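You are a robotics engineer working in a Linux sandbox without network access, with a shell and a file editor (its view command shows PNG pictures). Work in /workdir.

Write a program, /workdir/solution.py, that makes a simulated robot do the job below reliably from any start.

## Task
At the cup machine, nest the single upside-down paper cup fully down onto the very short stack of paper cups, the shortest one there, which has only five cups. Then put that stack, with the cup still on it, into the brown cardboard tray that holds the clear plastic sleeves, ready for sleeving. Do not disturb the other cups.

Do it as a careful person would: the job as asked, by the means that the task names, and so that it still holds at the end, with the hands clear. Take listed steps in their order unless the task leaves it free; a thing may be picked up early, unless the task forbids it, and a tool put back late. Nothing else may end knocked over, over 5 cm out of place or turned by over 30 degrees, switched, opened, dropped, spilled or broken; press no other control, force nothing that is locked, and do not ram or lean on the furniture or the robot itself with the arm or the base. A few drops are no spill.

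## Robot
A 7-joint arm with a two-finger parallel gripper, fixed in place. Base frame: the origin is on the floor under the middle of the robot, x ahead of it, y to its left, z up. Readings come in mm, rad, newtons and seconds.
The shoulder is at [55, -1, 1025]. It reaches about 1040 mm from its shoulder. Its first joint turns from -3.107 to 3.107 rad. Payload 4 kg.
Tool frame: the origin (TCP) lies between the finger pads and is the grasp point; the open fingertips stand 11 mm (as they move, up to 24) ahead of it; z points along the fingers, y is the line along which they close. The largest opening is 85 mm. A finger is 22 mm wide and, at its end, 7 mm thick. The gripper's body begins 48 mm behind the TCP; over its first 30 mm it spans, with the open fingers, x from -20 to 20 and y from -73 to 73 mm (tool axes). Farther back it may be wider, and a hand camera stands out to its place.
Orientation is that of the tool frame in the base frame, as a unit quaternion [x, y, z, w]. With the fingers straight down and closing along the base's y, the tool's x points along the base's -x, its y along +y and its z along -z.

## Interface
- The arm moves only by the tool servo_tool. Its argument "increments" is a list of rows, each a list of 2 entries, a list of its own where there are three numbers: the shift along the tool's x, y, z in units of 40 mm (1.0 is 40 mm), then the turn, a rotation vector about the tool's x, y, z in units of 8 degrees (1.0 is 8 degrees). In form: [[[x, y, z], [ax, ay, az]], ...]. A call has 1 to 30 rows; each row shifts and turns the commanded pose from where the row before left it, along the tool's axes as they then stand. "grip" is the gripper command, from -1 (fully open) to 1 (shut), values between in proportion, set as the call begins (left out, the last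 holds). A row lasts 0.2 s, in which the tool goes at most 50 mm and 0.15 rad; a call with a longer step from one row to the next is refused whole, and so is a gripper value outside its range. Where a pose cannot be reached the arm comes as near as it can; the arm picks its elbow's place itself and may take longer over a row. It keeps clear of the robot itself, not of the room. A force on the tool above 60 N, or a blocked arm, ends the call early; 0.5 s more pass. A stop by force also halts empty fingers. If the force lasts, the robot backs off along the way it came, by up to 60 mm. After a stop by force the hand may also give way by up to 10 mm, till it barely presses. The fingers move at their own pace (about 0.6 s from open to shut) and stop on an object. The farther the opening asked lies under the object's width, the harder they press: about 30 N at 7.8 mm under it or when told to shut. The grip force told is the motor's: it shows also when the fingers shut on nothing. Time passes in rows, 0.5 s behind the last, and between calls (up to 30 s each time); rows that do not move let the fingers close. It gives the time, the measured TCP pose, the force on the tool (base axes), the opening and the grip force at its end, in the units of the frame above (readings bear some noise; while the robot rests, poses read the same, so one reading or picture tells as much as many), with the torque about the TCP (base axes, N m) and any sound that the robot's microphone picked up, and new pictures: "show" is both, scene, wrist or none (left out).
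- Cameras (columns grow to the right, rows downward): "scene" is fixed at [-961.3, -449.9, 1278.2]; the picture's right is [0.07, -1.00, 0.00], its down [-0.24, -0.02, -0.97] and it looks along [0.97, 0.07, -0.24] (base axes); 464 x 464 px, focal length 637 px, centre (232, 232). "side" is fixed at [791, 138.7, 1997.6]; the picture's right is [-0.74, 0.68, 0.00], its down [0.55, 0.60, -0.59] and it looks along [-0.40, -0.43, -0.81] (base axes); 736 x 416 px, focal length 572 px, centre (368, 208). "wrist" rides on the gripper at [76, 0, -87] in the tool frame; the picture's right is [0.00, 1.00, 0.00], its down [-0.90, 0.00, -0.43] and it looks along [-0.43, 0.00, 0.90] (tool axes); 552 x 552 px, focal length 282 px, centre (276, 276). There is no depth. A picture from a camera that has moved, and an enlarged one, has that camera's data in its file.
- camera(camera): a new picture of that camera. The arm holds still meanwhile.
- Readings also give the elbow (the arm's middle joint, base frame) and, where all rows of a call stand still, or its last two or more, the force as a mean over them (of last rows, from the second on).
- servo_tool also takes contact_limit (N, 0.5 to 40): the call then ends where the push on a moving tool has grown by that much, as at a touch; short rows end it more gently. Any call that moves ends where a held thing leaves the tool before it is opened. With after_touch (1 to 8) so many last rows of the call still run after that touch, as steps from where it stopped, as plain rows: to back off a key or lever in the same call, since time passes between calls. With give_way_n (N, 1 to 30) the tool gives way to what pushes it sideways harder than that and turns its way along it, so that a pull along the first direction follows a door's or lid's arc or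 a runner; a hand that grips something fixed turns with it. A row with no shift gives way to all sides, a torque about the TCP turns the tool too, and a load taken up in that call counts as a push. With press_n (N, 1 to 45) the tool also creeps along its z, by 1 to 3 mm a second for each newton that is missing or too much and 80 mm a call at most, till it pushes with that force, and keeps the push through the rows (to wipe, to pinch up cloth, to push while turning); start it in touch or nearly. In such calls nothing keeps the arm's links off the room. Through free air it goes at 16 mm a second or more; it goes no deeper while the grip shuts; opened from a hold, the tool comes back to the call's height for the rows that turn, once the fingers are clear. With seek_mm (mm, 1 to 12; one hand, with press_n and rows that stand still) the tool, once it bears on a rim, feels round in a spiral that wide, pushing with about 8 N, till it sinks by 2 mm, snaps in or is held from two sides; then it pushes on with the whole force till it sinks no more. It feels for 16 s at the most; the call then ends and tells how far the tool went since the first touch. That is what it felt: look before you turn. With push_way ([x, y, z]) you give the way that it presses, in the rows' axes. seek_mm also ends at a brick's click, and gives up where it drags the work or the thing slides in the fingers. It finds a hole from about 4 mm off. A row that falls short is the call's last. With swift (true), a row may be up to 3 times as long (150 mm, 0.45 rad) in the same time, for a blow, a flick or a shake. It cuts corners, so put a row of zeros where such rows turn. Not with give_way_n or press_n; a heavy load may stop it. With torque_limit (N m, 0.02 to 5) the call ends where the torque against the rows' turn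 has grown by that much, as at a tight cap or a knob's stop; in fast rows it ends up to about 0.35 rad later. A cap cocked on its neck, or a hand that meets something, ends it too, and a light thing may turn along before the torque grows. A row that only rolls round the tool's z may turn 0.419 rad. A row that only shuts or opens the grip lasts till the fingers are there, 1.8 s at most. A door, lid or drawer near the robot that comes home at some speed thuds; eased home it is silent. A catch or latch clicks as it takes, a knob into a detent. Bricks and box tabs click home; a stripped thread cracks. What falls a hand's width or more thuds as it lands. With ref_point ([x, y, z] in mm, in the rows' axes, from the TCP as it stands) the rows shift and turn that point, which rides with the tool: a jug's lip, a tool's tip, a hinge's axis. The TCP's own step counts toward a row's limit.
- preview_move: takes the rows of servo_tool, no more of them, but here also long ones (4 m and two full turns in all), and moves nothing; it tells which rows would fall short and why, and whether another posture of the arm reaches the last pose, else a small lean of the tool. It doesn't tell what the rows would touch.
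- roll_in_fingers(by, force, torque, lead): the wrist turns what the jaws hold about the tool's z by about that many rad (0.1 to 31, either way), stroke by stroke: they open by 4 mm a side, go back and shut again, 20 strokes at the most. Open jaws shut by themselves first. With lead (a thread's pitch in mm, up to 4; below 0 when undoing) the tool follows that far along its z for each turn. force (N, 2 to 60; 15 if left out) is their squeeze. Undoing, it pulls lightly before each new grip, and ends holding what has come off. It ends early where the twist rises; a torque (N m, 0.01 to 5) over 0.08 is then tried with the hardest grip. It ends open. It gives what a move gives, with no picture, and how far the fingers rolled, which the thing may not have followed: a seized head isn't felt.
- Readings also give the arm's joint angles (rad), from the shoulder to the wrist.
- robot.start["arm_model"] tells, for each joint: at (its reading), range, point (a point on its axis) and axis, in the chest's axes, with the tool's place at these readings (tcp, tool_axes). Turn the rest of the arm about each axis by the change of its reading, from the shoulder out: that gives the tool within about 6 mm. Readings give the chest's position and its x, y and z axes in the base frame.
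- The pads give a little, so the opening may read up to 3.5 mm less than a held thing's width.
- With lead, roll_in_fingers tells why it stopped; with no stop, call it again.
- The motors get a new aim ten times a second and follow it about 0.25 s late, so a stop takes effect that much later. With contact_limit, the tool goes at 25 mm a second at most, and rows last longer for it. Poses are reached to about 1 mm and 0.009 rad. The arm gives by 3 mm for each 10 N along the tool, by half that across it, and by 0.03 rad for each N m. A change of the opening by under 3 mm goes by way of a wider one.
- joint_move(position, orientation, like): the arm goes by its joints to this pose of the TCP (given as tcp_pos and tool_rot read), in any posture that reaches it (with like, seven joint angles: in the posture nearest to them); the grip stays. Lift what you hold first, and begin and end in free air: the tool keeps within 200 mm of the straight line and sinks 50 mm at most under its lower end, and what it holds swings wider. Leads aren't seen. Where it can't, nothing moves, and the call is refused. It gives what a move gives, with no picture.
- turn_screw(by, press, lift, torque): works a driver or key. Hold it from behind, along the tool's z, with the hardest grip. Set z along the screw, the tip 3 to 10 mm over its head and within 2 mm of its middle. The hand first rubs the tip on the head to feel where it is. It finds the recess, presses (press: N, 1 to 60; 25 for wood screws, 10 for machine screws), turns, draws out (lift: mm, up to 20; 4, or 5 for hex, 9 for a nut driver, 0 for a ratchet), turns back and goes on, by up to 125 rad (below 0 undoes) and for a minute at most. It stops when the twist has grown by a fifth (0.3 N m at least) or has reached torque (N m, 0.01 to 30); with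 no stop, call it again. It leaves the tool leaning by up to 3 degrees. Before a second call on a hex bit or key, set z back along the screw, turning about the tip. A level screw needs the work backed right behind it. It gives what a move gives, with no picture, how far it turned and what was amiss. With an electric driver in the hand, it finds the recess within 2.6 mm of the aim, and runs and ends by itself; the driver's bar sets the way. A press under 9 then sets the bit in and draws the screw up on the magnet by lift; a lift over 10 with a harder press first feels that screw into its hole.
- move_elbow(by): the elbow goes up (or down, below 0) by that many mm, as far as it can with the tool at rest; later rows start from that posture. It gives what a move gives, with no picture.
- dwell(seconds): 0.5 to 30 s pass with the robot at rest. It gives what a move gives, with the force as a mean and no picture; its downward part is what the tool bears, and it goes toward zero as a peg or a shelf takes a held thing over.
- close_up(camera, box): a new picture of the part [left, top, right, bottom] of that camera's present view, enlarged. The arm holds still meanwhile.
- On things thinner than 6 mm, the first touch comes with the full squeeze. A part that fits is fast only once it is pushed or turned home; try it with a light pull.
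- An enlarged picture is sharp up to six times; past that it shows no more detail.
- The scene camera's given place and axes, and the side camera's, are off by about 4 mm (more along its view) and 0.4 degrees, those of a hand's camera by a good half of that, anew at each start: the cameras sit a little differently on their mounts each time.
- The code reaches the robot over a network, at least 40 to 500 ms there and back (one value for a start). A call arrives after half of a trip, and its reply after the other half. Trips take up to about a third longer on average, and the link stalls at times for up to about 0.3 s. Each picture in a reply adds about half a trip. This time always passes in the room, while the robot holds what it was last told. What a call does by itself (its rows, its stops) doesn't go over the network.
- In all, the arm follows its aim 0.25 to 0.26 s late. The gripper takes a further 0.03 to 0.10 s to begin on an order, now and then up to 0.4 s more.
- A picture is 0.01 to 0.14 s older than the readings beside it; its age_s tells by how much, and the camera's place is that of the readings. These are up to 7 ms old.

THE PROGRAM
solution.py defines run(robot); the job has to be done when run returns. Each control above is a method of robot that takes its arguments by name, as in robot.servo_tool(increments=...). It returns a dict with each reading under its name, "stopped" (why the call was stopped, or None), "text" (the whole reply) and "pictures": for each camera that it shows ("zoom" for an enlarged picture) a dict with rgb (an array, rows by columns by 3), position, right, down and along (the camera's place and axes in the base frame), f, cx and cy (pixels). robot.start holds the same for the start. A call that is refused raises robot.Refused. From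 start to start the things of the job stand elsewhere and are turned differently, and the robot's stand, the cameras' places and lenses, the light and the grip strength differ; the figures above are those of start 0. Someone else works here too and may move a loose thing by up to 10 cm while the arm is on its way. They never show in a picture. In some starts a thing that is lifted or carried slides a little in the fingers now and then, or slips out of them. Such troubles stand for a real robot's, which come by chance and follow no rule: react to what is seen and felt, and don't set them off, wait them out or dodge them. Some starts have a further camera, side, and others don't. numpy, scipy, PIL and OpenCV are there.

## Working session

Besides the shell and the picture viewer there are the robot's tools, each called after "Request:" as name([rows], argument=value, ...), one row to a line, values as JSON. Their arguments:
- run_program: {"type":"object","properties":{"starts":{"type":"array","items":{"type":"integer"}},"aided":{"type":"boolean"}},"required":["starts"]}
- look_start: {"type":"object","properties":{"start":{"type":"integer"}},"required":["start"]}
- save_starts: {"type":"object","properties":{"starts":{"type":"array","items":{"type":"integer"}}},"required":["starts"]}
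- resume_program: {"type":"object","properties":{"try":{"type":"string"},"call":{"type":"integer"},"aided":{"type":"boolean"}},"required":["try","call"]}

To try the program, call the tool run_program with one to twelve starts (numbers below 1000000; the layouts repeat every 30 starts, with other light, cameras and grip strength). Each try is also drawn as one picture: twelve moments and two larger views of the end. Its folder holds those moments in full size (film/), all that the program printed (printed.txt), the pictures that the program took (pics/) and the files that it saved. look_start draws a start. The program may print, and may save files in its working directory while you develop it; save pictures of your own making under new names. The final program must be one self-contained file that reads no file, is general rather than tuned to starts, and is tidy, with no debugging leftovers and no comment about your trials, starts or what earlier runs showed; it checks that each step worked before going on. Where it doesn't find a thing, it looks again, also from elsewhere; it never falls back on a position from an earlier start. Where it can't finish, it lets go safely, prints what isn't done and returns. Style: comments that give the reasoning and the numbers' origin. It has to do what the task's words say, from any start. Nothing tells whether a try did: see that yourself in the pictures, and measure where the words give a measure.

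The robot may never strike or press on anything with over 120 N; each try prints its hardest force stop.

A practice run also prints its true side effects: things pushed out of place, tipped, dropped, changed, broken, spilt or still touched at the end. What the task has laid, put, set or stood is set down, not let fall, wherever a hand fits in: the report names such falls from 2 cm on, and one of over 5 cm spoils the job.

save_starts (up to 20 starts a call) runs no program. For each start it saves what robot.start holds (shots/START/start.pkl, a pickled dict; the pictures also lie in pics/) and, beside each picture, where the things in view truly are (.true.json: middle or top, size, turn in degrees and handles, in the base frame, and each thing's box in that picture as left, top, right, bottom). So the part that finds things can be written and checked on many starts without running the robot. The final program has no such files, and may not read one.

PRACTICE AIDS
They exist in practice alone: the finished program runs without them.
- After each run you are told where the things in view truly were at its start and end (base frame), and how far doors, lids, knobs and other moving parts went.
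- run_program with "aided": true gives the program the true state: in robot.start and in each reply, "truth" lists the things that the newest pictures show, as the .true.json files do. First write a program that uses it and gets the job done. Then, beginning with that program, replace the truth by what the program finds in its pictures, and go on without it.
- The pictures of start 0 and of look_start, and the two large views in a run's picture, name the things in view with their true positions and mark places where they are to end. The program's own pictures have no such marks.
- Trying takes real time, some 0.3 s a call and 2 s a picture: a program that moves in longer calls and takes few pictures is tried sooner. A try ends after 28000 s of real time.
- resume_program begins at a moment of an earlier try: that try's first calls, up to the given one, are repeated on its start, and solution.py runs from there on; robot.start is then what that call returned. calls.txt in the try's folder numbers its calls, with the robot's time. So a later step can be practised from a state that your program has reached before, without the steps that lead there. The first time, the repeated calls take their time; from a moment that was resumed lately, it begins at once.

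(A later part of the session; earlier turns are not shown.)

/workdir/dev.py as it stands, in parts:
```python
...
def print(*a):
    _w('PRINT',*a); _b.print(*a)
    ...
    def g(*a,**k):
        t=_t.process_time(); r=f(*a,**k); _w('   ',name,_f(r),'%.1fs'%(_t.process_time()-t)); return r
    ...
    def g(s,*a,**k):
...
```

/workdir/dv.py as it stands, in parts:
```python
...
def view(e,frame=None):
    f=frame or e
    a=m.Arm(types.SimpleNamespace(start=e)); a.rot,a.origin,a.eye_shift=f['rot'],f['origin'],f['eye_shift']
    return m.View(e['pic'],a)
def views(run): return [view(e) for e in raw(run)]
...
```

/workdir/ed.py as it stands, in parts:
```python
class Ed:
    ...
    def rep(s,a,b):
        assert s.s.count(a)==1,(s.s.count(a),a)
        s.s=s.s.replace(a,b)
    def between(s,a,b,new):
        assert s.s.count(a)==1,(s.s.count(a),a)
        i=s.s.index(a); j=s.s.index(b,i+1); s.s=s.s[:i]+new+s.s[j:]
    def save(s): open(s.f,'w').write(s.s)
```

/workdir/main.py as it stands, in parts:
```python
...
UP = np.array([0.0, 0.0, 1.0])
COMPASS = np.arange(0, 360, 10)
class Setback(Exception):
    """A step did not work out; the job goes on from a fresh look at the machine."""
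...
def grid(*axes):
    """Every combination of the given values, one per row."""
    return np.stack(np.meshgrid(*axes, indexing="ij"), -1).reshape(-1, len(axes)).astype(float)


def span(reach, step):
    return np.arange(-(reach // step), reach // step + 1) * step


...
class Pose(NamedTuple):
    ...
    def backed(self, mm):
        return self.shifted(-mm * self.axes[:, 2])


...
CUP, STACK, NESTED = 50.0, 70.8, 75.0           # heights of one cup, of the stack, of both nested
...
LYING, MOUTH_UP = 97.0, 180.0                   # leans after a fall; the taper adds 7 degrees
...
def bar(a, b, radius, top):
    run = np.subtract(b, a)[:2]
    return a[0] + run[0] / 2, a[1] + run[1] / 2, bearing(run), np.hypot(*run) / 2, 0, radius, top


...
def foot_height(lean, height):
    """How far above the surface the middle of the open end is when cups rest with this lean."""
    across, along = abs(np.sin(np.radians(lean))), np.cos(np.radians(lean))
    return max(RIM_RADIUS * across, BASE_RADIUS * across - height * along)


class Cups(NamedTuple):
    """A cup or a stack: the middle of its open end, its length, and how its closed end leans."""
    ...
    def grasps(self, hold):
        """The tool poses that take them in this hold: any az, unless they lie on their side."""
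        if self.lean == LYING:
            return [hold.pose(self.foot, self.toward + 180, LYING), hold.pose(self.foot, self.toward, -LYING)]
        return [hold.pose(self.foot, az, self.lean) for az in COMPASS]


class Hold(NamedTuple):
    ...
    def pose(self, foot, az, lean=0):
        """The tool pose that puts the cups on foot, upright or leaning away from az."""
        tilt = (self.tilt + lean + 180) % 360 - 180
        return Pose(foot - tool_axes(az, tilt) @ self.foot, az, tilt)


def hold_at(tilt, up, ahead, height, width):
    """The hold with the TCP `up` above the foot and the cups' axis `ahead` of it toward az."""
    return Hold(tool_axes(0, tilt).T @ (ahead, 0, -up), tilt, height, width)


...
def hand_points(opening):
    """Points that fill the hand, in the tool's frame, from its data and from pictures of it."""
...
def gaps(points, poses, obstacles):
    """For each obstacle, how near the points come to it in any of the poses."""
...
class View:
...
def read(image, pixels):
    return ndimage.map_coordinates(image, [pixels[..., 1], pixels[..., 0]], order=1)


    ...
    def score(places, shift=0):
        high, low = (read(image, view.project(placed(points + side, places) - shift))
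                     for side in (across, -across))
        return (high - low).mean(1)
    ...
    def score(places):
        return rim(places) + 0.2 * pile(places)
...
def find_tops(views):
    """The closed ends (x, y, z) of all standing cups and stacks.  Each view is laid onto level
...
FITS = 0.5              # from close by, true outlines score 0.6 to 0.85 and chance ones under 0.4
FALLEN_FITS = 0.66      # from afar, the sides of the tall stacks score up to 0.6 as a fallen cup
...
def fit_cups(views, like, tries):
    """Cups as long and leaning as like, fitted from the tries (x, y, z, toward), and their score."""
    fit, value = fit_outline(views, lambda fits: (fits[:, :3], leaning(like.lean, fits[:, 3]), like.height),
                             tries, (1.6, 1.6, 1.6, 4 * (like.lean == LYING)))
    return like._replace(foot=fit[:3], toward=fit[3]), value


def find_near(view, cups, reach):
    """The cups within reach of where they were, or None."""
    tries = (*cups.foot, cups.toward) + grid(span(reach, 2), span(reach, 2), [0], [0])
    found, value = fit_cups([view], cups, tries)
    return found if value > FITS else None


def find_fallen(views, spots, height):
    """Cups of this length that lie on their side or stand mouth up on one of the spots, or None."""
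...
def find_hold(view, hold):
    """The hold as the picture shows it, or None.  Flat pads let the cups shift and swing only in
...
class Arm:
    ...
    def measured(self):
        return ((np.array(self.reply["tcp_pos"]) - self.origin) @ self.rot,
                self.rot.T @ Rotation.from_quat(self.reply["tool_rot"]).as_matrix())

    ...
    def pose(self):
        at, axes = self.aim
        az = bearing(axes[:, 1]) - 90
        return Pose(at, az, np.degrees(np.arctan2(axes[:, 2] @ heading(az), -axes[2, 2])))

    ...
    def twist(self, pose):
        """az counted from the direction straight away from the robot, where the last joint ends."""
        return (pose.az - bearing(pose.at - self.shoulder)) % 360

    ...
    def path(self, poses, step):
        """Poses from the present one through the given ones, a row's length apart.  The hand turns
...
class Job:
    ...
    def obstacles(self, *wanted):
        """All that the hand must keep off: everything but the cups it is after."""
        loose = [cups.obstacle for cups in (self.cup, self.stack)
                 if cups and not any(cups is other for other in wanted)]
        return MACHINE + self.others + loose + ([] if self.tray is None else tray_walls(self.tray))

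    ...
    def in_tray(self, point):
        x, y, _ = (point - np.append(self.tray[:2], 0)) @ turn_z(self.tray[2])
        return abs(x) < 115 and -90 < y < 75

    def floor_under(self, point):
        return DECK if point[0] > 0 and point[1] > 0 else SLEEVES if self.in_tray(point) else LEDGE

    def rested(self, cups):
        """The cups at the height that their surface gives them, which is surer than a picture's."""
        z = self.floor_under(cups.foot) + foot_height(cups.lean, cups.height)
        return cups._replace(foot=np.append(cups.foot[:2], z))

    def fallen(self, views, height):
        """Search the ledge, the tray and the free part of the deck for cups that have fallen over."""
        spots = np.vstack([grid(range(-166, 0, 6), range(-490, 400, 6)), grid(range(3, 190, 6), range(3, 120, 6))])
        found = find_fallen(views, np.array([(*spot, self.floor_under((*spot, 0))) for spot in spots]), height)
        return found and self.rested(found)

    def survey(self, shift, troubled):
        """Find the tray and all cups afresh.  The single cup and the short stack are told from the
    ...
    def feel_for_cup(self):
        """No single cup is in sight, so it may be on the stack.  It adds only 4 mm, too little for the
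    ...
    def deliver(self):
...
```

```bash
cd /workdir; cat t_f2.py; echo ----; cat dv.py | head -40; echo ----; cat ed.py; cat mk.sh st.sh; sed -n '/#23/,$p' runs/023_start7/log.txt | cut -c1-160 | head -40; ls runs | wc -l; grep -l "t9[0-9]\|t180\|t8[0-9]" runs/*/log.txt
```

```text
import numpy as np, glob, main as m, dv
from multiprocessing import Pool
def test(a):
    run,k0,H=a
    V=dv.views(run); V=V[k0:k0+5] if k0>=0 else V[-5:]
    tops=m.find_tops(V)
    spots=m.grid(np.arange(-160,190,6),np.arange(-490,370,6),[750.])
    spots=spots[(spots[:,0]<-10)|((spots[:,1]>0)&(spots[:,1]<120))]; spots[(spots[:,0]>0),2]=935
    spots=spots[np.min([np.hypot(*(spots-t)[:,:2].T) for t in tops],0)>30]
    out=[]; f=m.fit_cups
    m.fit_cups=lambda *a:(out.append(f(*a)),out[-1])[1]
    m.find_fallen(V,spots,H); m.fit_cups=f; s=f'{run} H{H} '
    for c,v in out:
        ax=m.leaning(c.lean,c.toward); mid=c.foot+ax*H/2
        each=np.sort([m.outline_score(w,1.0)(c.foot[None],ax,H)[0] for w in V])
        s+=f'| {c.foot.round()} v{v:.2f} {each[-3:].round(2)} d{min(np.hypot(*(mid-t)[:2]) for t in tops):.0f} '
    return s
if __name__=='__main__':
    A=[('022_start7',10,50),('022_start8',15,75)]+[(d[5:],-1,(50,75)[i%2]) for i,d in enumerate(sorted(glob.glob('runs/01[89]_start*')))]
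    with Pool(2) as p:
        for s in p.map(test,A,1): print(s)
----
import pickle,numpy as np,cv2,types,importlib
import main as m
from tools import sheet
from scipy.spatial.transform import Rotation
def raw(run): return pickle.load(open(f'runs/{run}/views.pkl','rb'))
def view(e,frame=None):
    f=frame or e
    a=m.Arm(types.SimpleNamespace(start=e)); a.rot,a.origin,a.eye_shift=f['rot'],f['origin'],f['eye_shift']
    return m.View(e['pic'],a)
def views(run): return [view(e) for e in raw(run)]
def bgr(v): return v.rgb[:,:,::-1].astype(np.uint8).copy()
def draw(v,foot,axis,h,im=None):
    im=bgr(v) if im is None else im
    for pts,out,along,seen,br in m.outline(np.array(foot,float)[None],np.array(axis,float)[None],np.reshape(h,(-1,1,1)),v.eye):
        if np.all(seen):
            for u,w in v.project(pts)[0]: cv2.circle(im,(int(round(u)),int(round(w))),1,(0,255,0),-1)
    return im
----
class Ed:
    def __init__(s,f='main.py'): s.f=f; s.s=open(f).read()
    def rep(s,a,b):
        assert s.s.count(a)==1,(s.s.count(a),a)
        s.s=s.s.replace(a,b)
    def between(s,a,b,new):
        assert s.s.count(a)==1,(s.s.count(a),a)
        i=s.s.index(a); j=s.s.index(b,i+1); s.s=s.s[:i]+new+s.s[j:]
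    def save(s): open(s.f,'w').write(s.s)
#!/bin/sh
cd /workdir && cat main.py dev.py $1 > solution.py && python -m py_compile solution.py
#!/bin/sh
# summary of a run's logs
for d in runs/$1_start*; do echo "## $d: $(grep -c '== survey' $d/log.txt) surveys; $(grep -E 'frame error' $d/log.txt)"; grep -E "PRINT|Error" $d/log.txt | cut -c1-110; done
   look [-88.5 267.1 846.7] az252 t-0 op 59.9 0.1 T 239.5   #23 | st [35.9 79.7 970.0] t0 | cup [-89.9 259.3 775.0] t0
    fit_outline ([-98.2 234.3 759.3 78.2],0.47) 3.0s
    fit_outline ([-98.2 234.3 759.3 78.2],0.47) 3.5s
PRINT Setback: the cups are no longer where they were
== free_hand
   move [-88.5 267.1 846.8] az252 t-0 op 59.9 0.0 T 246.8 q -0.4 0.8 -0.2 1.4 0.2 1.0 0.6 e[-300.0 105.0 1325.0]  
   grip [-88.5 267.1 846.7] az252 t-0 op 59.9 0.0 T 247.8   
   move [-88.5 267.6 917.4] az252 t-0 op 59.9 0.0 T 251.1 q -0.4 0.7 -0.2 1.3 0.2 1.2 0.7 e[-325.0 97.0 1347.0]  
== survey [-0.0 0.0 0.0]
   grip [-88.4 267.6 917.5] az252 t-0 op 84.8 0.0 T 252.3   
   move [-203.5 -61.9 1168.1] az180 t-30 op 84.8 0.0 T 255.7 q -1.0 -0.2 0.1 1.8 -0.1 1.1 0.3 e[-662.0 12.0 1436.0]  
   swing [-202.3 -60.3 1166.9] az180 t-30 op 84.8 0.1 T 256.8 q -1.1 -0.2 -0.0 1.8 -0.2 1.1 0.3 e[-661.0 24.0 1437.0]  
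   look [-202.5 -60.1 1167.1] az180 t-30 op 84.8 0.0 T 257.5   #24 | st [35.9 79.7 970.0] t0
   swing [-142.1 -220.5 1166.6] az180 t-30 op 84.8 0.1 T 259.7 q -1.1 0.1 0.4 1.5 -0.4 1.2 0.8 e[-537.0 -20.0 1444.0]  
   look [-142.2 -220.2 1166.7] az180 t-30 op 84.8 0.1 T 260.5   #25 | st [35.9 79.7 970.0] t0
   swing [-212.4 -370.8 1166.3] az180 t-30 op 84.8 0.0 T 263.0 q -1.8 0.3 0.1 1.3 -0.5 1.3 1.1 e[-523.0 -97.0 1430.0]  
   look [-212.2 -370.4 1166.5] az180 t-30 op 84.8 0.1 T 263.8   #26 | st [35.9 79.7 970.0] t0
   swing [-122.7 130.0 1166.8] az180 t-30 op 84.8 0.1 T 269.2 q -0.7 0.0 -0.3 1.6 0.2 1.1 -0.5 e[-561.0 1.0 1445.0]  
   look [-122.5 129.7 1166.8] az180 t-30 op 84.8 0.1 T 269.9   #27 | st [35.9 79.7 970.0] t0
   swing [-161.9 330.4 1166.7] az180 t-30 op 84.8 0.0 T 272.7 q 0.2 0.3 0.1 1.3 0.4 1.2 -0.9 e[-514.0 85.0 1434.0]  
   look [-161.9 329.9 1167.0] az180 t-30 op 84.8 0.2 T 273.5   #28 | st [35.9 79.7 970.0] t0 | cup [-89.9 259.3 775.0] t0
    find_tray ([-96.8 -396.0 0.0],0.66) 0.7s
    find_tops <21> 3.3s
== fallen (_,_,_,_,_) 50.00
    fit_outline ([-92.8 241.8 769.8 79.8],0.63) 23.3s
    fit_outline ([-92.6 264.3 784.5 0.0],0.66) 5.0s
== nest
== pick cup (Hold([13.0 0.0 35.7],20,50.00,45.50),Hold([-20.6 0.0 32.3],-40,50.00,45.50))
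   grip [-161.9 329.9 1166.9] az180 t-30 op 60.1 0.0 T 304.7   
   move [-105.9 277.8 854.1] az310 t20 op 60.1 0.0 T 309.5 q -0.2 0.8 -0.2 1.5 0.6 1.0 1.2 e[-339.0 163.0 1328.0]  
   look [-105.9 277.3 854.2] az310 t20 op 60.1 0.1 T 310.3   #29 | st [35.9 79.7 970.0] t0 | cup [-89.9 259.3 775.0] t0
    fit_outline ([-90.1 261.2 751.3 0.0],0.77) 0.7s
   move [-100.7 271.7 831.0] az310 t20 op 60.1 0.0 T 312.0 q -0.2 0.8 -0.2 1.5 0.6 1.0 1.2 e[-327.0 170.0 1319.0]  
   move [-100.2 272.9 831.1] az310 t20 op 60.1 0.0 T 312.8 q -0.2 0.8 -0.2 1.5 0.6 1.0 1.2 e[-327.0 170.0 1319.0]  
   move [-91.1 261.4 788.3] az310 t20 op 60.1 0.0 T 315.1 q -0.2 0.9 -0.2 1.5 0.6 0.9 1.2 e[-308.0 174.0 1299.0]  
   grip [-91.1 261.4 788.5] az310 t20 op 45.0 18.8 T 316.5   
   grip [-91.1 261.4 788.5] az310 t20 op 45.0 36.9 T 317.7   
   move [-89.6 260.7 848.5] az310 t20 op 45.0 36.0 T 318.6 q -0.2 0.8 -0.2 1.4 0.6 1.0 1.2 e[-328.0 156.0 1325.0]  
   move [-119.1 260.3 1022.7] az310 t20 op 45.0 36.6 T 321.3 q -0.2 0.5 -0.2 1.3 0.5 1.4 1.4 e[-394.0 114.0 1383.0]  
   move [-120.9 65.0 1023.2] az105 t20 op 45.0 36.3 T 327.8 q -0.6 0.5 0.5 1.4 -0.5 1.5 -1.0 e[-389.0 36.0 1401.0]  
108
runs/022_start8/log.txt
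runs/023_start7/log.txt
runs/023_start8/log.txt
```

```bash
cd /workdir; nproc; cat > t_f3.py <<'E'
import numpy as np, glob, main as m, dv
from multiprocessing import Pool
def test(a):
    run,k0,H=a
    V=dv.views(run)
    if k0 is None:
        import re
        L=open(f'runs/{run}/log.txt').read(); k0=int(re.search(r'#(\d+)',L[L.index('== survey'):]).group(1))
    V=V[k0:k0+5]
    tops=m.find_tops(V); s=f'{run} #{k0} '
    for t in tops:
        fl=935 if t[0]>0 and t[1]>0 else 750
        if abs(t[2]-fl-50)<10:
            c=m.Cups(np.append(t[:2],fl),50)
            r=[]
            f,v=m.fit_cups(V,c,(*c.foot,0)+m.grid(m.span(6,2),m.span(6,2),[0],[0])); r.append(f'stand {f.foot.round()} {v:.2f}')
            spots=c.foot+m.grid(m.span(42,6),m.span(42,6),[0])
            out=[]; g=m.fit_cups
            m.fit_cups=lambda *a:(out.append(g(*a)),out[-1])[1]
            m.find_fallen(V,spots,50); m.fit_cups=g
            for f,v in out: r.append(f'{f.lean:.0f} {f.foot.round()} {v:.2f}')
            s+=' | '.join(r)+' ## '
    return s
if __name__=='__main__':
    A=[('022_start7',10,50),('022_start8',15,75),('023_start7',10,50),('023_start7',18,50),('023_start7',24,50),('023_start8',15,50)]+[(d[5:],None,50) for i,d in enumerate(sorted(glob.glob('runs/01[89]_start*')))]
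    with Pool(2) as p:
        for s in p.map(test,A,1): print(s)
E
time python t_f3.py; grep -n "#1[0-9] " runs/022_start7/log.txt | cut -c1-170 | head -8;  grep -n "#1[5-9] " runs/022_start8/log.txt | cut -c1-170 | head -8
```

```text
2
022_start7 #10 
022_start8 #15 
023_start7 #10 
023_start7 #18 stand [-90. 260. 758.] 0.81 | 97 [-97. 239. 774.] 0.74 | 180 [-95. 252. 804.] 0.69 ## 
023_start7 #24 stand [-90. 259. 758.] 0.80 | 97 [-93. 242. 770.] 0.63 | 180 [-93. 264. 784.] 0.66 ## 
023_start8 #15 
018_start58 #5 stand [-109.  157.  753.] 0.83 | 97 [-110.  132.  777.] 0.70 | 180 [-112.  149.  799.] 0.64 ## 
018_start61 #5 stand [-111.  156.  755.] 0.81 | 97 [-114.  132.  779.] 0.71 | 180 [-115.  147.  803.] 0.64 ## 
018_start62 #4 stand [-111.  157.  754.] 0.84 | 97 [-113.  136.  775.] 0.67 | 180 [-108.  160.  786.] 0.63 ## 
018_start63 #4 stand [-109.  158.  755.] 0.81 | 97 [-112.  136.  775.] 0.70 | 180 [-110.  163.  786.] 0.64 ## 
018_start64 #5 stand [-110.  157.  755.] 0.81 | 97 [-113.  132.  780.] 0.70 | 180 [-114.  146.  807.] 0.63 ## 
018_start65 #4 stand [-108.  158.  751.] 0.83 | 97 [-109.  136.  776.] 0.63 | 180 [-112.  146.  808.] 0.59 ## 
018_start66 #5 stand [-109.  156.  754.] 0.84 | 97 [-109.  136.  777.] 0.66 | 180 [-108.  161.  789.] 0.64 ## 
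018_start67 #4 stand [-113.  157.  755.] 0.82 | 97 [-114.  130.  782.] 0.68 | 180 [-116.  148.  802.] 0.62 ## 
018_start68 #5 stand [-110.  156.  753.] 0.81 | 97 [-115.  134.  777.] 0.69 | 180 [-111.  162.  783.] 0.64 ## 
018_start69 #5 stand [-112.  157.  755.] 0.82 | 97 [-115.  131.  781.] 0.68 | 180 [-117.  148.  805.] 0.63 ## 
019_start100 #4 stand [-110.  157.  755.] 0.83 | 97 [-111.  131.  780.] 0.68 | 180 [-113.  149.  804.] 0.63 ## 
019_start101 #4 stand [-110.  156.  754.] 0.82 | 97 [-112.  130.  781.] 0.69 | 180 [-112.  161.  783.] 0.65 ## 
019_start102 #5 stand [-110.  157.  755.] 0.83 | 97 [-111.  131.  780.] 0.67 | 180 [-113.  148.  803.] 0.62 ## 
019_start103 #5 stand [-109.  159.  759.] 0.83 | 97 [-114.  132.  781.] 0.67 | 180 [-105.  159.  782.] 0.64 ## 
019_start104 #5 stand [-110.  157.  755.] 0.80 | 97 [-115.  134.  777.] 0.69 | 180 [-114.  147.  805.] 0.63 ## 
019_start105 #4 stand [-110.  156.  754.] 0.83 | 97 [-111.  131.  778.] 0.71 | 180 [-113.  148.  802.] 0.65 ## 
019_start106 #4 stand [-109.  157.  753.] 0.83 | 97 [-111.  131.  779.] 0.69 | 180 [-112.  146.  804.] 0.62 ## 
019_start107 #4 stand [-111.  157.  754.] 0.81 | 97 [-113.  131.  783.] 0.68 | 180 [-114.  147.  806.] 0.63 ## 
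58:   look [-222.4 -45.0 1166.3] az180 t-30 op 85.3 0.0 T 90.6   #10 | st [35.9 79.7 970.0] t0
60:   look [-162.8 -205.2 1166.3] az180 t-30 op 85.3 0.0 T 93.8   #11 | st [35.9 79.7 970.0] t0
62:   look [-232.8 -354.7 1166.6] az180 t-30 op 85.3 0.1 T 96.9   #12 | st [35.9 79.7 970.0] t0
64:   look [-142.5 145.0 1166.3] az180 t-30 op 85.3 0.1 T 103.3   #13 | st [35.9 79.7 970.0] t0
66:   look [-182.3 345.1 1166.7] az180 t-30 op 85.3 0.1 T 107.0   #14 | st [35.9 79.7 970.0] t0
74:   look [36.4 77.8 1085.1] az90 t20 op 29.3 0.0 T 119.4   #15 | st [35.9 79.7 970.0] t0
88:   look [-242.4 -30.4 1166.8] az180 t-30 op 85.2 0.2 T 138.5   #16 | st [36.6 79.0 970.0] t0
90:   look [-182.6 -190.2 1166.9] az180 t-30 op 85.2 0.1 T 141.3   #17 | st [36.6 79.0 970.0] t0
93:   look [-222.2 -45.3 1166.5] az180 t-30 op 85.2 0.0 T 140.0   #15 | st [-111.1 109.4 790.0] t180
95:   look [-162.7 -204.9 1166.9] az180 t-30 op 85.2 0.0 T 142.9   #16 | st [-111.1 109.4 790.0] t180
97:   look [-232.4 -354.6 1166.7] az180 t-30 op 85.2 0.2 T 145.7   #17 | st [-111.1 109.4 790.0] t180
99:   look [-142.3 144.9 1167.0] az180 t-30 op 85.2 0.1 T 152.1   #18 | st [-111.1 109.4 790.0] t180
101:   look [-182.2 345.6 1167.1] az180 t-30 op 85.2 0.0 T 155.6   #19 | st [-111.1 109.4 790.0] t180
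real	3m35.787s
user	7m0.796s
sys	0m4.608s
```

```bash
cd /workdir; cp main.py main_v023.py; cat > /tmp/e.py <<'E'
import sys; sys.path.insert(0,'/workdir')
from ed import Ed
e=Ed()
e.between('def find_near(view, cups, reach):','def find_hold(','''def fit_near(views, cups, reach):
    """The cups within reach of where they were, and their score."""
    return fit_cups(views, cups, (*cups.foot, cups.toward) + grid(span(reach, 2), span(reach, 2), [0], [0]))


def fit_fallen(views, spots, height):
    """Cups of this length on their side or mouth up on one of the spots, and their score."""
    finds = []
    for lean, towards in ((LYING, COMPASS[::2]), (MOUTH_UP, [0])):
        feet = spots + foot_height(lean, height) * UP
        tries = np.vstack([np.insert(feet, 3, toward, axis=1) for toward in towards])
        finds.append(fit_cups(views, Cups(None, height, lean), tries))
    return max(finds, key=lambda find: find[1])


''')
e.between('    def fallen(self, views, height):','    def survey(','''    def fallen(self, views, height, standing=None):
        """Search the ledge, the tray and the free part of the deck for cups that have fallen over.  From
        above, a fallen cup and a standing one can pass for each other, so the better outline decides."""
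        spots = np.vstack([grid(range(-166, 0, 6), range(-490, 400, 6)), grid(range(3, 190, 6), range(3, 120, 6))])
        found, value = fit_fallen(views, np.array([(*spot, self.floor_under((*spot, 0))) for spot in spots]), height)
        needed = max(FALLEN_FITS, fit_near(views, standing, 6)[1] if standing else 0)
        return self.rested(found) if value > needed else standing

''')
e.rep('''        # From above, cups on their side can pass for a standing cup, so a fallen find comes first.
''','')
e.rep('self.cup = self.fallen(views, CUP) or self.cup','self.cup = self.fallen(views, CUP, self.cup)')
e.rep('''        found = find_near(view, cups, 12) or find_near(view, cups, 110)
        if not found:
            raise Setback("the cups are no longer where they were")
        return self.rested(found)
''','''        for reach in (12, 110):
            found, value = fit_near([view], cups, reach)
            if value > FITS:
                return self.rested(found)
        raise Setback("the cups are no longer where they were")
''')
e.rep('''        limits keep a little short of the stretched arm's 735 mm and the wrist's 117 degrees."""''','''        limits keep a little short of the stretched arm's 735 mm, of the wrist's 117 degrees, and of a
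        level hand, beyond which the forearm would come down to the height of the furniture."""''')
e.rep('return max(stretch - 720, 280 - stretch, bend - 113, abs(self.twist(pose) - 180) - 140)','return max(stretch - 720, 280 - stretch, bend - 113, abs(self.twist(pose) - 180) - 140, abs(pose.tilt) - 80)')
e.rep('self.machine_found = self.nested = self.delivered = False','self.machine_found = self.nested = False')
e.rep('self.hold, self.delivered = hold, False','self.hold = hold')
e.rep('self.stack, self.delivered = Cups(spot, NESTED), True','self.stack = Cups(spot, NESTED)')
e.rep('if self.nested and self.delivered and self.in_tray(self.stack.foot):','if self.nested and self.in_tray(self.stack.foot):')
e.rep('''                self.feel_for_cup()
            self.deliver()
''','''                self.feel_for_cup()
            if not self.in_tray(self.stack.foot):
                self.deliver()
''')
e.save()
E
python /tmp/e.py && (cat inj.py; echo "_PLAN={7:'cup_beside',8:'stack_back',9:'stack_tray',10:'cup_top',12:'stack_lift'}") > /tmp/x.py; ./mk.sh /tmp/x.py; echo ok
```

```text
ok
```

Request:
run_program(starts=[7,8,12], aided=true)

```text
start 7: the program ran to its end; ended at 315 s after 98 calls; force stops 0; side effects: none; picture: runs/024_start7/film.png
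truly, at the start (base frame, mm): paper cup stack middle [552.0, -376.0, 970.0], turned -9.0 degrees; cardboard tray middle [128.0, -612.0, 784.0], turned -135.0 degrees; top cup middle [709.0, -87.0, 947.0], turned 85.0 degrees; paper cup stack middle [710.0, -87.0, 895.0], turned 85.0 degrees; top cup middle [752.0, 30.0, 956.0], turned -106.0 degrees; top cup middle [658.0, 113.0, 876.0], turned -160.0 degrees; top cup middle [576.0, 180.0, 876.0], turned 66.0 degrees; top cup middle [359.0, -314.0, 872.0], turned 61.0 degrees; paper cup stack middle [752.0, 31.0, 903.0], turned -106.0 degrees; top cup middle [502.0, -219.0, 775.0], turned -135.0 degrees; top cup middle [502.0, 247.0, 876.0], turned -135.0 degrees; counted cup stack middle [658.0, 113.0, 823.0], turned -160.0 degrees; counted cup stack middle [576.0, 180.0, 823.0], turned 66.0 degrees; paper cup stack middle [710.0, -87.0, 809.0], turned 85.0 degrees; paper cup stack middle [361.0, -314.0, 821.0], turned 61.0 degrees; top cup middle [323.0, -353.0, 876.0], turned -105.0 degrees
truly, at the end (base frame, mm): paper cup stack middle [552.0, -376.0, 970.0], turned -9.0 degrees; cardboard tray middle [128.0, -612.0, 784.0], turned -135.0 degrees; top cup middle [709.0, -87.0, 947.0], turned 85.0 degrees; top cup middle [752.0, 30.0, 956.0], turned -106.0 degrees; paper cup stack middle [710.0, -87.0, 895.0], turned 85.0 degrees; paper cup stack middle [752.0, 31.0, 903.0], turned -106.0 degrees; top cup middle [658.0, 113.0, 876.0], turned -160.0 degrees; top cup middle [576.0, 180.0, 876.0], turned 66.0 degrees; counted cup stack middle [658.0, 113.0, 823.0], turned -160.0 degrees; paper cup stack middle [710.0, -87.0, 809.0], turned 85.0 degrees; paper cup stack middle [753.0, 32.0, 813.0], turned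 -106.0 degrees; counted cup stack middle [576.0, 180.0, 823.0], turned 66.0 degrees; top cup middle [502.0, 247.0, 876.0], turned -135.0 degrees; counted cup stack middle [640.0, 251.0, 823.0], turned 133.0 degrees; counted cup stack middle [502.0, 247.0, 823.0], turned -135.0 degrees; lid middle [940.0, 141.0, 960.0], turned -135.0 degrees
truly, parts that move: deck start button slides from 0 (shut) to 3 (open) mm: -0 at the start, -0 to -0 on the way, -0 at the end; deck stop button slides from 0 (shut) to 3 (open) mm: -0 at the start, -0 to -0 on the way, -0 at the end; main switch turns from 0 (shut) to 90 (open) degrees: 90 at the start, 90 to 90 on the way, 90 at the end; heater switch turns from 0 (shut) to 60 (open) degrees: 0 at the start, 0 to 0 on the way, 0 at the end; green start button slides from 0 (shut) to 4 (open) mm: -0 at the start, -0 to -0 on the way, -0 at the end; red stop button slides from 0 (shut) to 4 (open) mm: -0 at the start, -0 to -0 on the way, -0 at the end
SCENARIO cup_beside
Setback: injected
Setback: no room for the fingers at the cup
Setback: no room for the fingers at the cup
Setback: no room for the fingers at the cup
Setback: no room for the fingers at the cup
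Not done: the cup is not known to be nested, and the stack is not known to stand in the tray (no room for the fingers at the cup).

start 8: the program ran to its end; ended at 361 s after 121 calls; force stops 0; side effects: none; picture: runs/024_start8/film.png
truly, at the start (base frame, mm): paper cup stack middle [524.0, -401.0, 970.0], turned -141.0 degrees; cardboard tray middle [93.0, -648.0, 784.0], turned -135.0 degrees; top cup middle [324.0, -349.0, 872.0], turned 61.0 degrees; top cup middle [288.0, -389.0, 876.0], turned -105.0 degrees; top cup middle [301.0, -446.0, 880.0], turned -135.0 degrees; top cup middle [301.0, -507.0, 918.0], turned -80.0 degrees; top cup middle [363.0, -524.0, 939.0], turned 15.0 degrees; paper cup stack middle [326.0, -349.0, 821.0], turned 61.0 degrees; top cup middle [410.0, -546.0, 977.0], turned -168.0 degrees; top cup middle [343.0, -476.0, 880.0], turned 135.0 degrees; paper cup stack middle [289.0, -388.0, 823.0], turned -105.0 degrees; top cup middle [224.0, -470.0, 859.0], turned 134.0 degrees; paper cup stack middle [301.0, -508.0, 865.0], turned -80.0 degrees; paper cup stack middle [302.0, -445.0, 825.0], turned -135.0 degrees; paper cup stack middle [363.0, -525.0, 886.0], turned 15.0 degrees; paper cup stack middle [410.0, -546.0, 924.0], turned -168.0 degrees
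truly, at the end (base frame, mm): paper cup stack middle [455.0, -339.0, 774.0], turned -137.0 degrees; cardboard tray middle [93.0, -648.0, 784.0], turned -135.0 degrees; top cup middle [674.0, -123.0, 947.0], turned 85.0 degrees; top cup middle [716.0, -5.0, 956.0], turned -106.0 degrees; paper cup stack middle [674.0, -123.0, 895.0], turned 85.0 degrees; paper cup stack middle [717.0, -5.0, 903.0], turned -106.0 degrees; top cup middle [622.0, 78.0, 876.0], turned -160.0 degrees; top cup middle [541.0, 145.0, 876.0], turned 66.0 degrees; paper cup stack middle [674.0, -122.0, 809.0], turned 85.0 degrees; paper cup stack middle [717.0, -4.0, 813.0], turned -106.0 degrees; counted cup stack middle [541.0, 145.0, 823.0], turned 66.0 degrees; top cup middle [467.0, 212.0, 876.0], turned -135.0 degrees; deck stop button middle [563.0, -451.0, 955.0], slid to -0.0 (shut 0.0, open 3.0); counted cup stack middle [467.0, 212.0, 823.0], turned -135.0 degrees
truly, parts that move: deck stop button slides from 0 (shut) to 3 (open) mm: -0 at the start, -0 to -0 on the way, -0 at the end; deck start button slides from 0 (shut) to 3 (open) mm: -0 at the start, -0 to -0 on the way, -0 at the end; main switch turns from 0 (shut) to 90 (open) degrees: 90 at the start, 90 to 90 on the way, 90 at the end; green start button slides from 0 (shut) to 4 (open) mm: -0 at the start, -0 to -0 on the way, -0 at the end; red stop button slides from 0 (shut) to 4 (open) mm: -0 at the start, -0 to -0 on the way, -0 at the end
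SCENARIO stack_back
Setback: injected
Setback: no room for the fingers at the stack
Setback: no room for the fingers at the stack
Setback: no room for the fingers at the stack
Setback: no room for the fingers at the stack
Not done: the cup is not known to be nested, and the stack is not known to stand in the tray (no room for the fingers at the stack).

start 12: the program ran to its end; ended at 271 s after 115 calls; force stops 0; side effects: none; picture: runs/024_start12/film.png
truly, at the start (base frame, mm): paper cup stack middle [529.0, -424.0, 970.0], turned 96.0 degrees; cardboard tray middle [93.0, -648.0, 784.0], turned -135.0 degrees; top cup middle [324.0, -349.0, 872.0], turned 61.0 degrees; top cup middle [288.0, -389.0, 876.0], turned -105.0 degrees; top cup middle [301.0, -446.0, 880.0], turned -135.0 degrees; top cup middle [301.0, -507.0, 918.0], turned -80.0 degrees; paper cup stack middle [326.0, -349.0, 821.0], turned 61.0 degrees; paper cup stack middle [289.0, -388.0, 823.0], turned -105.0 degrees; top cup middle [363.0, -524.0, 939.0], turned 15.0 degrees; top cup middle [343.0, -476.0, 880.0], turned 135.0 degrees; top cup middle [224.0, -470.0, 859.0], turned 134.0 degrees; top cup middle [410.0, -546.0, 977.0], turned -168.0 degrees; paper cup stack middle [302.0, -445.0, 825.0], turned -135.0 degrees; paper cup stack middle [301.0, -508.0, 865.0], turned -80.0 degrees; paper cup stack middle [363.0, -525.0, 886.0], turned 15.0 degrees; paper cup stack middle [410.0, -546.0, 924.0], turned -168.0 degrees
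truly, at the end (base frame, mm): paper cup stack middle [98.0, -662.0, 797.0], turned 117.0 degrees; cardboard tray middle [93.0, -648.0, 784.0], turned -135.0 degrees; top cup middle [674.0, -122.0, 947.0], turned 85.0 degrees; top cup middle [716.0, -5.0, 956.0], turned -106.0 degrees; paper cup stack middle [674.0, -122.0, 895.0], turned 85.0 degrees; paper cup stack middle [717.0, -4.0, 903.0], turned -106.0 degrees; top cup middle [622.0, 78.0, 876.0], turned -160.0 degrees; top cup middle [541.0, 145.0, 876.0], turned 66.0 degrees; counted cup stack middle [622.0, 78.0, 823.0], turned -160.0 degrees; paper cup stack middle [674.0, -122.0, 809.0], turned 85.0 degrees; counted cup stack middle [541.0, 145.0, 823.0], turned 66.0 degrees; paper cup stack middle [717.0, -4.0, 813.0], turned -106.0 degrees; top cup middle [467.0, 212.0, 876.0], turned -135.0 degrees; counted cup stack middle [605.0, 216.0, 823.0], turned 133.0 degrees; counted cup stack middle [467.0, 212.0, 823.0], turned -135.0 degrees
truly, parts that move: deck stop button slides from 0 (shut) to 3 (open) mm: -0 at the start, -0 to -0 on the way, -0 at the end; deck start button slides from 0 (shut) to 3 (open) mm: -0 at the start, -0 to -0 on the way, -0 at the end; mould carousel turns from 0 (shut) to 360 (open) degrees: 0 at the start, 0 to 0 on the way, 0 at the end
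SCENARIO stack_lift
Setback: injected
Done: the cup is nested on the short stack, and the stack stands in the tray.
```

```bash
cd /workdir; for s in 7 8; do echo "#### $s"; sed -n '/INJECT/,$p' runs/024_start$s/log.txt | grep -v "swing\|find_t" | cut -c1-170 | head -60; done
```

```text
#### 7
INJECT slip at [-18.2 67.9 1057.8]
   move [-18.2 67.6 1057.9] az100 t20 op 40.2 0.1 T 75.9 q -0.7 0.7 0.5 0.9 -0.6 1.7 -1.2 e[-307.0 29.0 1346.0] injected 
PRINT Setback: injected
== free_hand
   move [-18.4 69.2 1057.7] az100 t20 op 40.2 0.1 T 76.7 q -0.7 0.7 0.5 0.9 -0.6 1.7 -1.2 e[-306.0 29.0 1346.0]  
   grip [-19.2 68.4 1057.9] az100 t20 op 60.5 0.1 T 78.0   
   move [-13.4 44.5 1123.1] az100 t20 op 60.5 0.0 T 81.4 q -0.8 0.7 0.4 0.6 -0.7 2.0 -1.3 e[-293.0 1.0 1335.0]  
== survey [-20.0 15.0 0.0]
   grip [-13.4 44.7 1123.4] az100 t20 op 85.1 0.2 T 82.5   
   move [-221.6 -43.8 1168.0] az180 t-30 op 85.1 0.1 T 85.9 q -0.3 -0.3 0.4 1.8 0.1 1.1 -0.0 e[-691.0 -55.0 1429.0]  
   look [-222.5 -45.2 1166.3] az180 t-30 op 85.1 0.0 T 90.1   #10 | st [35.9 79.7 970.0] t0
   look [-162.4 -204.9 1166.8] az180 t-30 op 85.1 0.1 T 93.3   #11 | st [35.9 79.7 970.0] t0
   look [-232.3 -355.0 1167.1] az180 t-30 op 85.1 0.0 T 96.4   #12 | st [35.9 79.7 970.0] t0
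   look [-142.4 144.6 1166.4] az180 t-30 op 85.1 0.1 T 102.8   #13 | st [35.9 79.7 970.0] t0
   look [-182.1 344.9 1166.8] az180 t-30 op 85.1 0.1 T 106.2   #14 | st [35.9 79.7 970.0] t0
== fallen (_,_,_,_,_) 50.00 None
    fit_outline ([-170.8 -18.4 781.9 -3.5],0.57) 24.2s
    fit_outline ([-76.3 47.4 803.8 0.0],0.72) 4.3s
== put_right cup
== pick cup <10>
   grip [-182.1 344.9 1166.8] az180 t-30 op 60.0 0.1 T 137.4   
PRINT Setback: no room for the fingers at the cup
== free_hand
   move [-182.1 344.9 1166.8] az180 t-30 op 60.0 0.0 T 138.7 q 0.2 0.3 0.0 1.3 0.4 1.3 -1.0 e[-516.0 84.0 1433.0]  
   grip [-182.1 344.9 1166.8] az180 t-30 op 60.0 0.1 T 139.7   
== survey [-40.0 30.0 0.0]
   grip [-182.1 344.9 1166.8] az180 t-30 op 85.2 0.1 T 140.8   
   move [-243.2 -28.3 1166.2] az180 t-30 op 85.2 0.1 T 143.7 q -0.0 -0.4 0.5 1.9 0.3 1.1 -0.3 e[-698.0 -121.0 1409.0]  
   look [-242.3 -29.9 1167.1] az180 t-30 op 85.2 0.0 T 148.7   #15 | st [35.9 79.7 970.0] t0
   look [-182.2 -190.2 1167.0] az180 t-30 op 85.2 0.2 T 151.7   #16 | st [35.9 79.7 970.0] t0
   look [-252.6 -339.9 1166.6] az180 t-30 op 85.2 0.1 T 154.5   #17 | st [35.9 79.7 970.0] t0
   look [-162.0 159.8 1166.7] az180 t-30 op 85.2 0.0 T 161.3   #18 | st [35.9 79.7 970.0] t0
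   look [-202.5 360.2 1166.5] az180 t-30 op 85.2 0.0 T 164.6   #19 | st [35.9 79.7 970.0] t0
== fallen (_,_,_,_,_) 50.00 None
    fit_outline ([-170.0 -28.5 794.1 -1.0],0.57) 22.6s
    fit_outline ([-76.8 49.2 806.9 0.0],0.72) 4.9s
== put_right cup
== pick cup <10>
   grip [-202.5 360.3 1166.5] az180 t-30 op 60.4 0.0 T 195.8   
PRINT Setback: no room for the fingers at the cup
== free_hand
   move [-202.5 360.3 1166.5] az180 t-30 op 60.4 0.1 T 197.1 q 0.2 0.3 0.0 1.3 0.5 1.3 -1.1 e[-517.0 87.0 1432.0]  
   grip [-202.5 360.3 1166.5] az180 t-30 op 60.4 0.0 T 198.1   
== survey [-0.0 0.0 0.0]
   grip [-202.5 360.2 1166.5] az180 t-30 op 85.0 0.1 T 199.3   
   move [-201.1 -59.1 1167.0] az180 t-30 op 85.0 0.0 T 202.7 q -0.1 -0.3 0.7 1.8 0.2 1.1 -0.1 e[-669.0 -84.0 1426.0]  
   look [-202.2 -60.2 1166.5] az180 t-30 op 85.0 0.0 T 206.9   #20 | st [35.9 79.7 970.0] t0
   look [-142.5 -220.3 1166.5] az180 t-30 op 85.0 0.1 T 209.8   #21 | st [35.9 79.7 970.0] t0
   look [-212.0 -369.7 1166.7] az180 t-30 op 85.0 0.0 T 213.1   #22 | st [35.9 79.7 970.0] t0
   look [-121.9 130.0 1167.1] az180 t-30 op 85.0 0.1 T 219.3   #23 | st [35.9 79.7 970.0] t0
   look [-162.4 329.6 1166.7] az180 t-30 op 85.0 0.1 T 222.8   #24 | st [35.9 79.7 970.0] t0
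== fallen (_,_,_,_,_) 50.00 None
    fit_outline ([-172.4 2.1 778.4 2.2],0.53) 25.1s
    fit_outline ([-76.1 47.7 802.9 0.0],0.70) 5.2s
== put_right cup
== pick cup <10>
   grip [-162.3 329.6 1166.7] az180 t-30 op 60.6 0.0 T 254.0   
PRINT Setback: no room for the fingers at the cup
== free_hand
   move [-162.3 329.6 1166.7] az180 t-30 op 60.6 0.0 T 255.4 q 0.2 0.3 0.1 1.3 0.4 1.3 -0.9 e[-514.0 82.0 1431.0]  
#### 8
INJECT slip at [-14.2 84.5 1010.5]
   move [-13.9 84.9 1010.4] az180 t-45 op 45.1 0.0 T 120.7 q -0.5 0.3 0.2 2.0 -0.0 0.1 -0.0 e[-472.0 78.0 1435.0] injected 
PRINT Setback: injected
== free_hand
   move [-14.8 84.8 1009.8] az180 t-45 op 45.1 0.1 T 121.6 q -0.5 0.3 0.2 2.0 -0.0 0.1 -0.0 e[-472.0 76.0 1430.0]  
   grip [-14.7 84.9 1010.0] az180 t-45 op 59.9 0.0 T 122.9   
   move [-65.0 85.2 1061.5] az180 t-45 op 59.9 0.1 T 126.4 q -0.3 0.1 0.4 2.1 0.1 0.2 -0.2 e[-551.0 57.0 1445.0]  
== survey [-20.0 15.0 0.0]
   grip [-64.9 85.2 1061.5] az180 t-45 op 85.4 0.1 T 127.7   
   move [-224.1 -45.7 1166.5] az180 t-30 op 85.4 0.0 T 129.9 q -0.3 -0.3 0.6 1.8 0.1 1.1 0.1 e[-695.0 -21.0 1421.0]  
   look [-222.8 -45.0 1167.1] az180 t-30 op 85.4 0.0 T 134.7   #15 | st [-59.5 87.5 774.0] t97
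   look [-162.0 -205.1 1166.2] az180 t-30 op 85.4 0.0 T 137.5   #16 | st [-59.5 87.5 774.0] t97
   look [-231.9 -355.2 1166.7] az180 t-30 op 85.4 0.2 T 140.3   #17 | st [-59.5 87.5 774.0] t97
   look [-142.2 145.1 1166.2] az180 t-30 op 85.4 0.1 T 146.8   #18 | st [-59.5 87.5 774.0] t97
   look [-182.3 344.7 1166.5] az180 t-30 op 85.4 0.0 T 150.2   #19 | st [-59.5 87.5 774.0] t97
== fallen (_,_,_,_,_) 75.00
    fit_outline ([-24.1 84.1 781.4 174.0],0.80) 24.6s
    fit_outline ([-60.5 394.4 819.8 0.0],0.55) 5.0s
== put_right stack
== pick stack <10>
   grip [-182.3 344.7 1166.5] az180 t-30 op 60.1 0.0 T 181.7   
PRINT Setback: no room for the fingers at the stack
== free_hand
   move [-182.3 344.8 1166.7] az180 t-30 op 60.1 0.1 T 182.6 q 0.2 0.1 0.1 1.4 0.4 1.2 -0.9 e[-539.0 102.0 1440.0]  
   grip [-182.3 344.7 1166.4] az180 t-30 op 60.1 0.1 T 183.7   
== survey [-40.0 30.0 0.0]
   grip [-182.3 344.7 1166.5] az180 t-30 op 84.9 0.1 T 185.0   
   move [-243.8 -29.3 1168.0] az180 t-30 op 84.9 0.1 T 187.9 q 0.0 -0.5 0.7 1.9 0.4 1.2 -0.2 e[-705.0 -91.0 1397.0]  
   raise_elbow [-243.6 -29.4 1167.8] az180 t-30 op 84.9 0.1 T 190.7 q -1.0 -0.3 0.2 1.8 -0.2 1.1 0.4 e[-697.0 70.0 1428.0]  
   look [-242.5 -29.8 1166.8] az180 t-30 op 84.9 0.0 T 192.9   #20 | st [-59.5 87.5 774.0] t97
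   look [-182.4 -190.3 1166.7] az180 t-30 op 84.9 0.0 T 196.0   #21 | st [-59.5 87.5 774.0] t97
   look [-252.3 -340.3 1166.2] az180 t-30 op 84.9 0.0 T 199.0   #22 | st [-59.5 87.5 774.0] t97
   look [-162.1 159.9 1167.1] az180 t-30 op 84.9 0.1 T 205.8   #23 | st [-59.5 87.5 774.0] t97
   look [-202.4 360.3 1166.3] az180 t-30 op 84.9 0.1 T 209.2   #24 | st [-59.5 87.5 774.0] t97
== fallen (_,_,_,_,_) 75.00
    fit_outline ([-25.4 84.7 781.6 174.0],0.81) 25.3s
    fit_outline ([-148.8 -61.4 835.7 0.0],0.59) 5.4s
== put_right stack
== pick stack <10>
   grip [-202.5 360.2 1166.3] az180 t-30 op 60.2 0.0 T 240.6   
PRINT Setback: no room for the fingers at the stack
== free_hand
   move [-202.5 360.2 1166.3] az180 t-30 op 60.2 0.0 T 241.5 q 0.2 0.2 0.1 1.4 0.4 1.2 -1.0 e[-538.0 102.0 1443.0]  
   grip [-202.5 360.2 1166.4] az180 t-30 op 60.2 0.1 T 242.6   
== survey [-0.0 0.0 0.0]
   grip [-202.5 360.2 1166.3] az180 t-30 op 85.5 0.1 T 244.1   
   move [-202.7 -60.4 1166.0] az180 t-30 op 85.5 0.1 T 247.5 q 0.0 -0.4 0.9 1.8 0.3 1.1 0.0 e[-673.0 -58.0 1422.0]  
   look [-202.9 -60.0 1167.0] az180 t-30 op 85.5 0.1 T 253.0   #25 | st [-59.5 87.5 774.0] t97
   look [-141.7 -219.9 1166.7] az180 t-30 op 85.5 0.0 T 255.9   #26 | st [-59.5 87.5 774.0] t97
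   look [-212.1 -370.0 1166.8] az180 t-30 op 85.5 0.1 T 258.7   #27 | st [-59.5 87.5 774.0] t97
   look [-121.9 130.0 1166.5] az180 t-30 op 85.5 0.0 T 264.8   #28 | st [-59.5 87.5 774.0] t97
   look [-162.4 329.5 1166.4] az180 t-30 op 85.5 0.1 T 268.8   #29 | st [-59.5 87.5 774.0] t97
== fallen (_,_,_,_,_) 75.00
    fit_outline ([-24.9 83.4 781.5 173.0],0.80) 24.1s
    fit_outline ([-34.6 -34.9 817.9 0.0],0.57) 5.0s
== put_right stack
== pick stack <10>
   grip [-162.4 329.5 1166.3] az180 t-30 op 60.0 0.2 T 300.1   
PRINT Setback: no room for the fingers at the stack
== free_hand
```

```bash
cd /workdir; cat > t_g.py <<'E'
import numpy as np, main as m, dv, types, sys
def job(run,k0):
    raw=dv.raw(run); e=raw[k0+4]; V=[dv.view(x) for x in raw[k0:k0+5]]
    j=m.Job(types.SimpleNamespace(start=e)); a=j.arm
    a.rot,a.origin,a.eye_shift=e['rot'],e['origin'],e['eye_shift']; a.aim=a.measured()
    j.tray=np.array([-95,-396,0.])
    for t in m.find_tops(V):
        if t[2]-j.floor_under(t)>90: j.others.append(m.bar(t,t,m.RIM_RADIUS+3,t[2]+5))
    return j
if __name__=='__main__':
  for run,k0,c in (('024_start7',10,m.Cups(np.array([-76,47,0.]),50,180.,0)),('024_start8',15,m.Cups(np.array([-24,84,0.]),75,97.,174))):
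    j=job(run,k0); c=j.rested(c); print(run,c,j.arm.shoulder)
    for tilt in m.FALLEN_TILTS:
        h=m.hold_at(tilt,28,7*np.sign(tilt),c.height,47.5); best=None
        for p in c.grasps(h):
            st=[p,p.backed(30),p.backed(70)]
            s=max(map(j.arm.strain,st)); g=m.gaps(m.hand_points(60),st,j.obstacles(c))
            r=(min(-s,0)+min(g.min(),10),round(p.az),round(p.tilt),round(s),g.min().round(1),int(g.argmin()))
            if best is None or r>best: best=r
        print(' ',tilt,best[1:])
E
python t_g.py
```

```text
024_start7 Cups(foot=array([-76.,  47., 800.]), height=50, lean=180.0, toward=0) [-579.27598901    2.10147413 1025.        ]
  -52 (350, 128, 48, np.float64(0.0), 0)
  52 (270, -128, 48, np.float64(0.0), 0)
  -75 (350, 105, 25, np.float64(0.0), 0)
  75 (280, -105, 25, np.float64(0.0), 0)
  -97 (320, 83, 3, np.float64(0.0), 0)
  97 (280, -83, 3, np.float64(0.0), 0)
  -140 (320, 40, -6, np.float64(0.0), 0)
  140 (320, -40, -1, np.float64(0.0), 0)
  -120 (320, 60, -6, np.float64(0.0), 0)
  120 (130, -60, -20, np.float64(2.0), 0)
024_start8 Cups(foot=array([-24.        ,  84.        , 777.89932302]), height=75, lean=97.0, toward=174) [-577.79215374   51.26282623 1025.        ]
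  -52 (354, 45, 30, np.float64(7.8), 16)
  52 (174, -45, 13, np.float64(7.8), 16)
  -75 (354, 22, 30, np.float64(7.8), 0)
  75 (174, -22, -58, np.float64(0.0), 1)
  -97 (354, 0, 30, np.float64(0.0), 1)
  97 (174, 0, -59, np.float64(0.0), 1)
  -140 (354, -43, 63, np.float64(0.0), 1)
  140 (174, 43, 63, np.float64(0.0), 1)
  -120 (354, -23, 31, np.float64(0.0), 1)
  120 (174, 23, -17, np.float64(0.0), 1)
```

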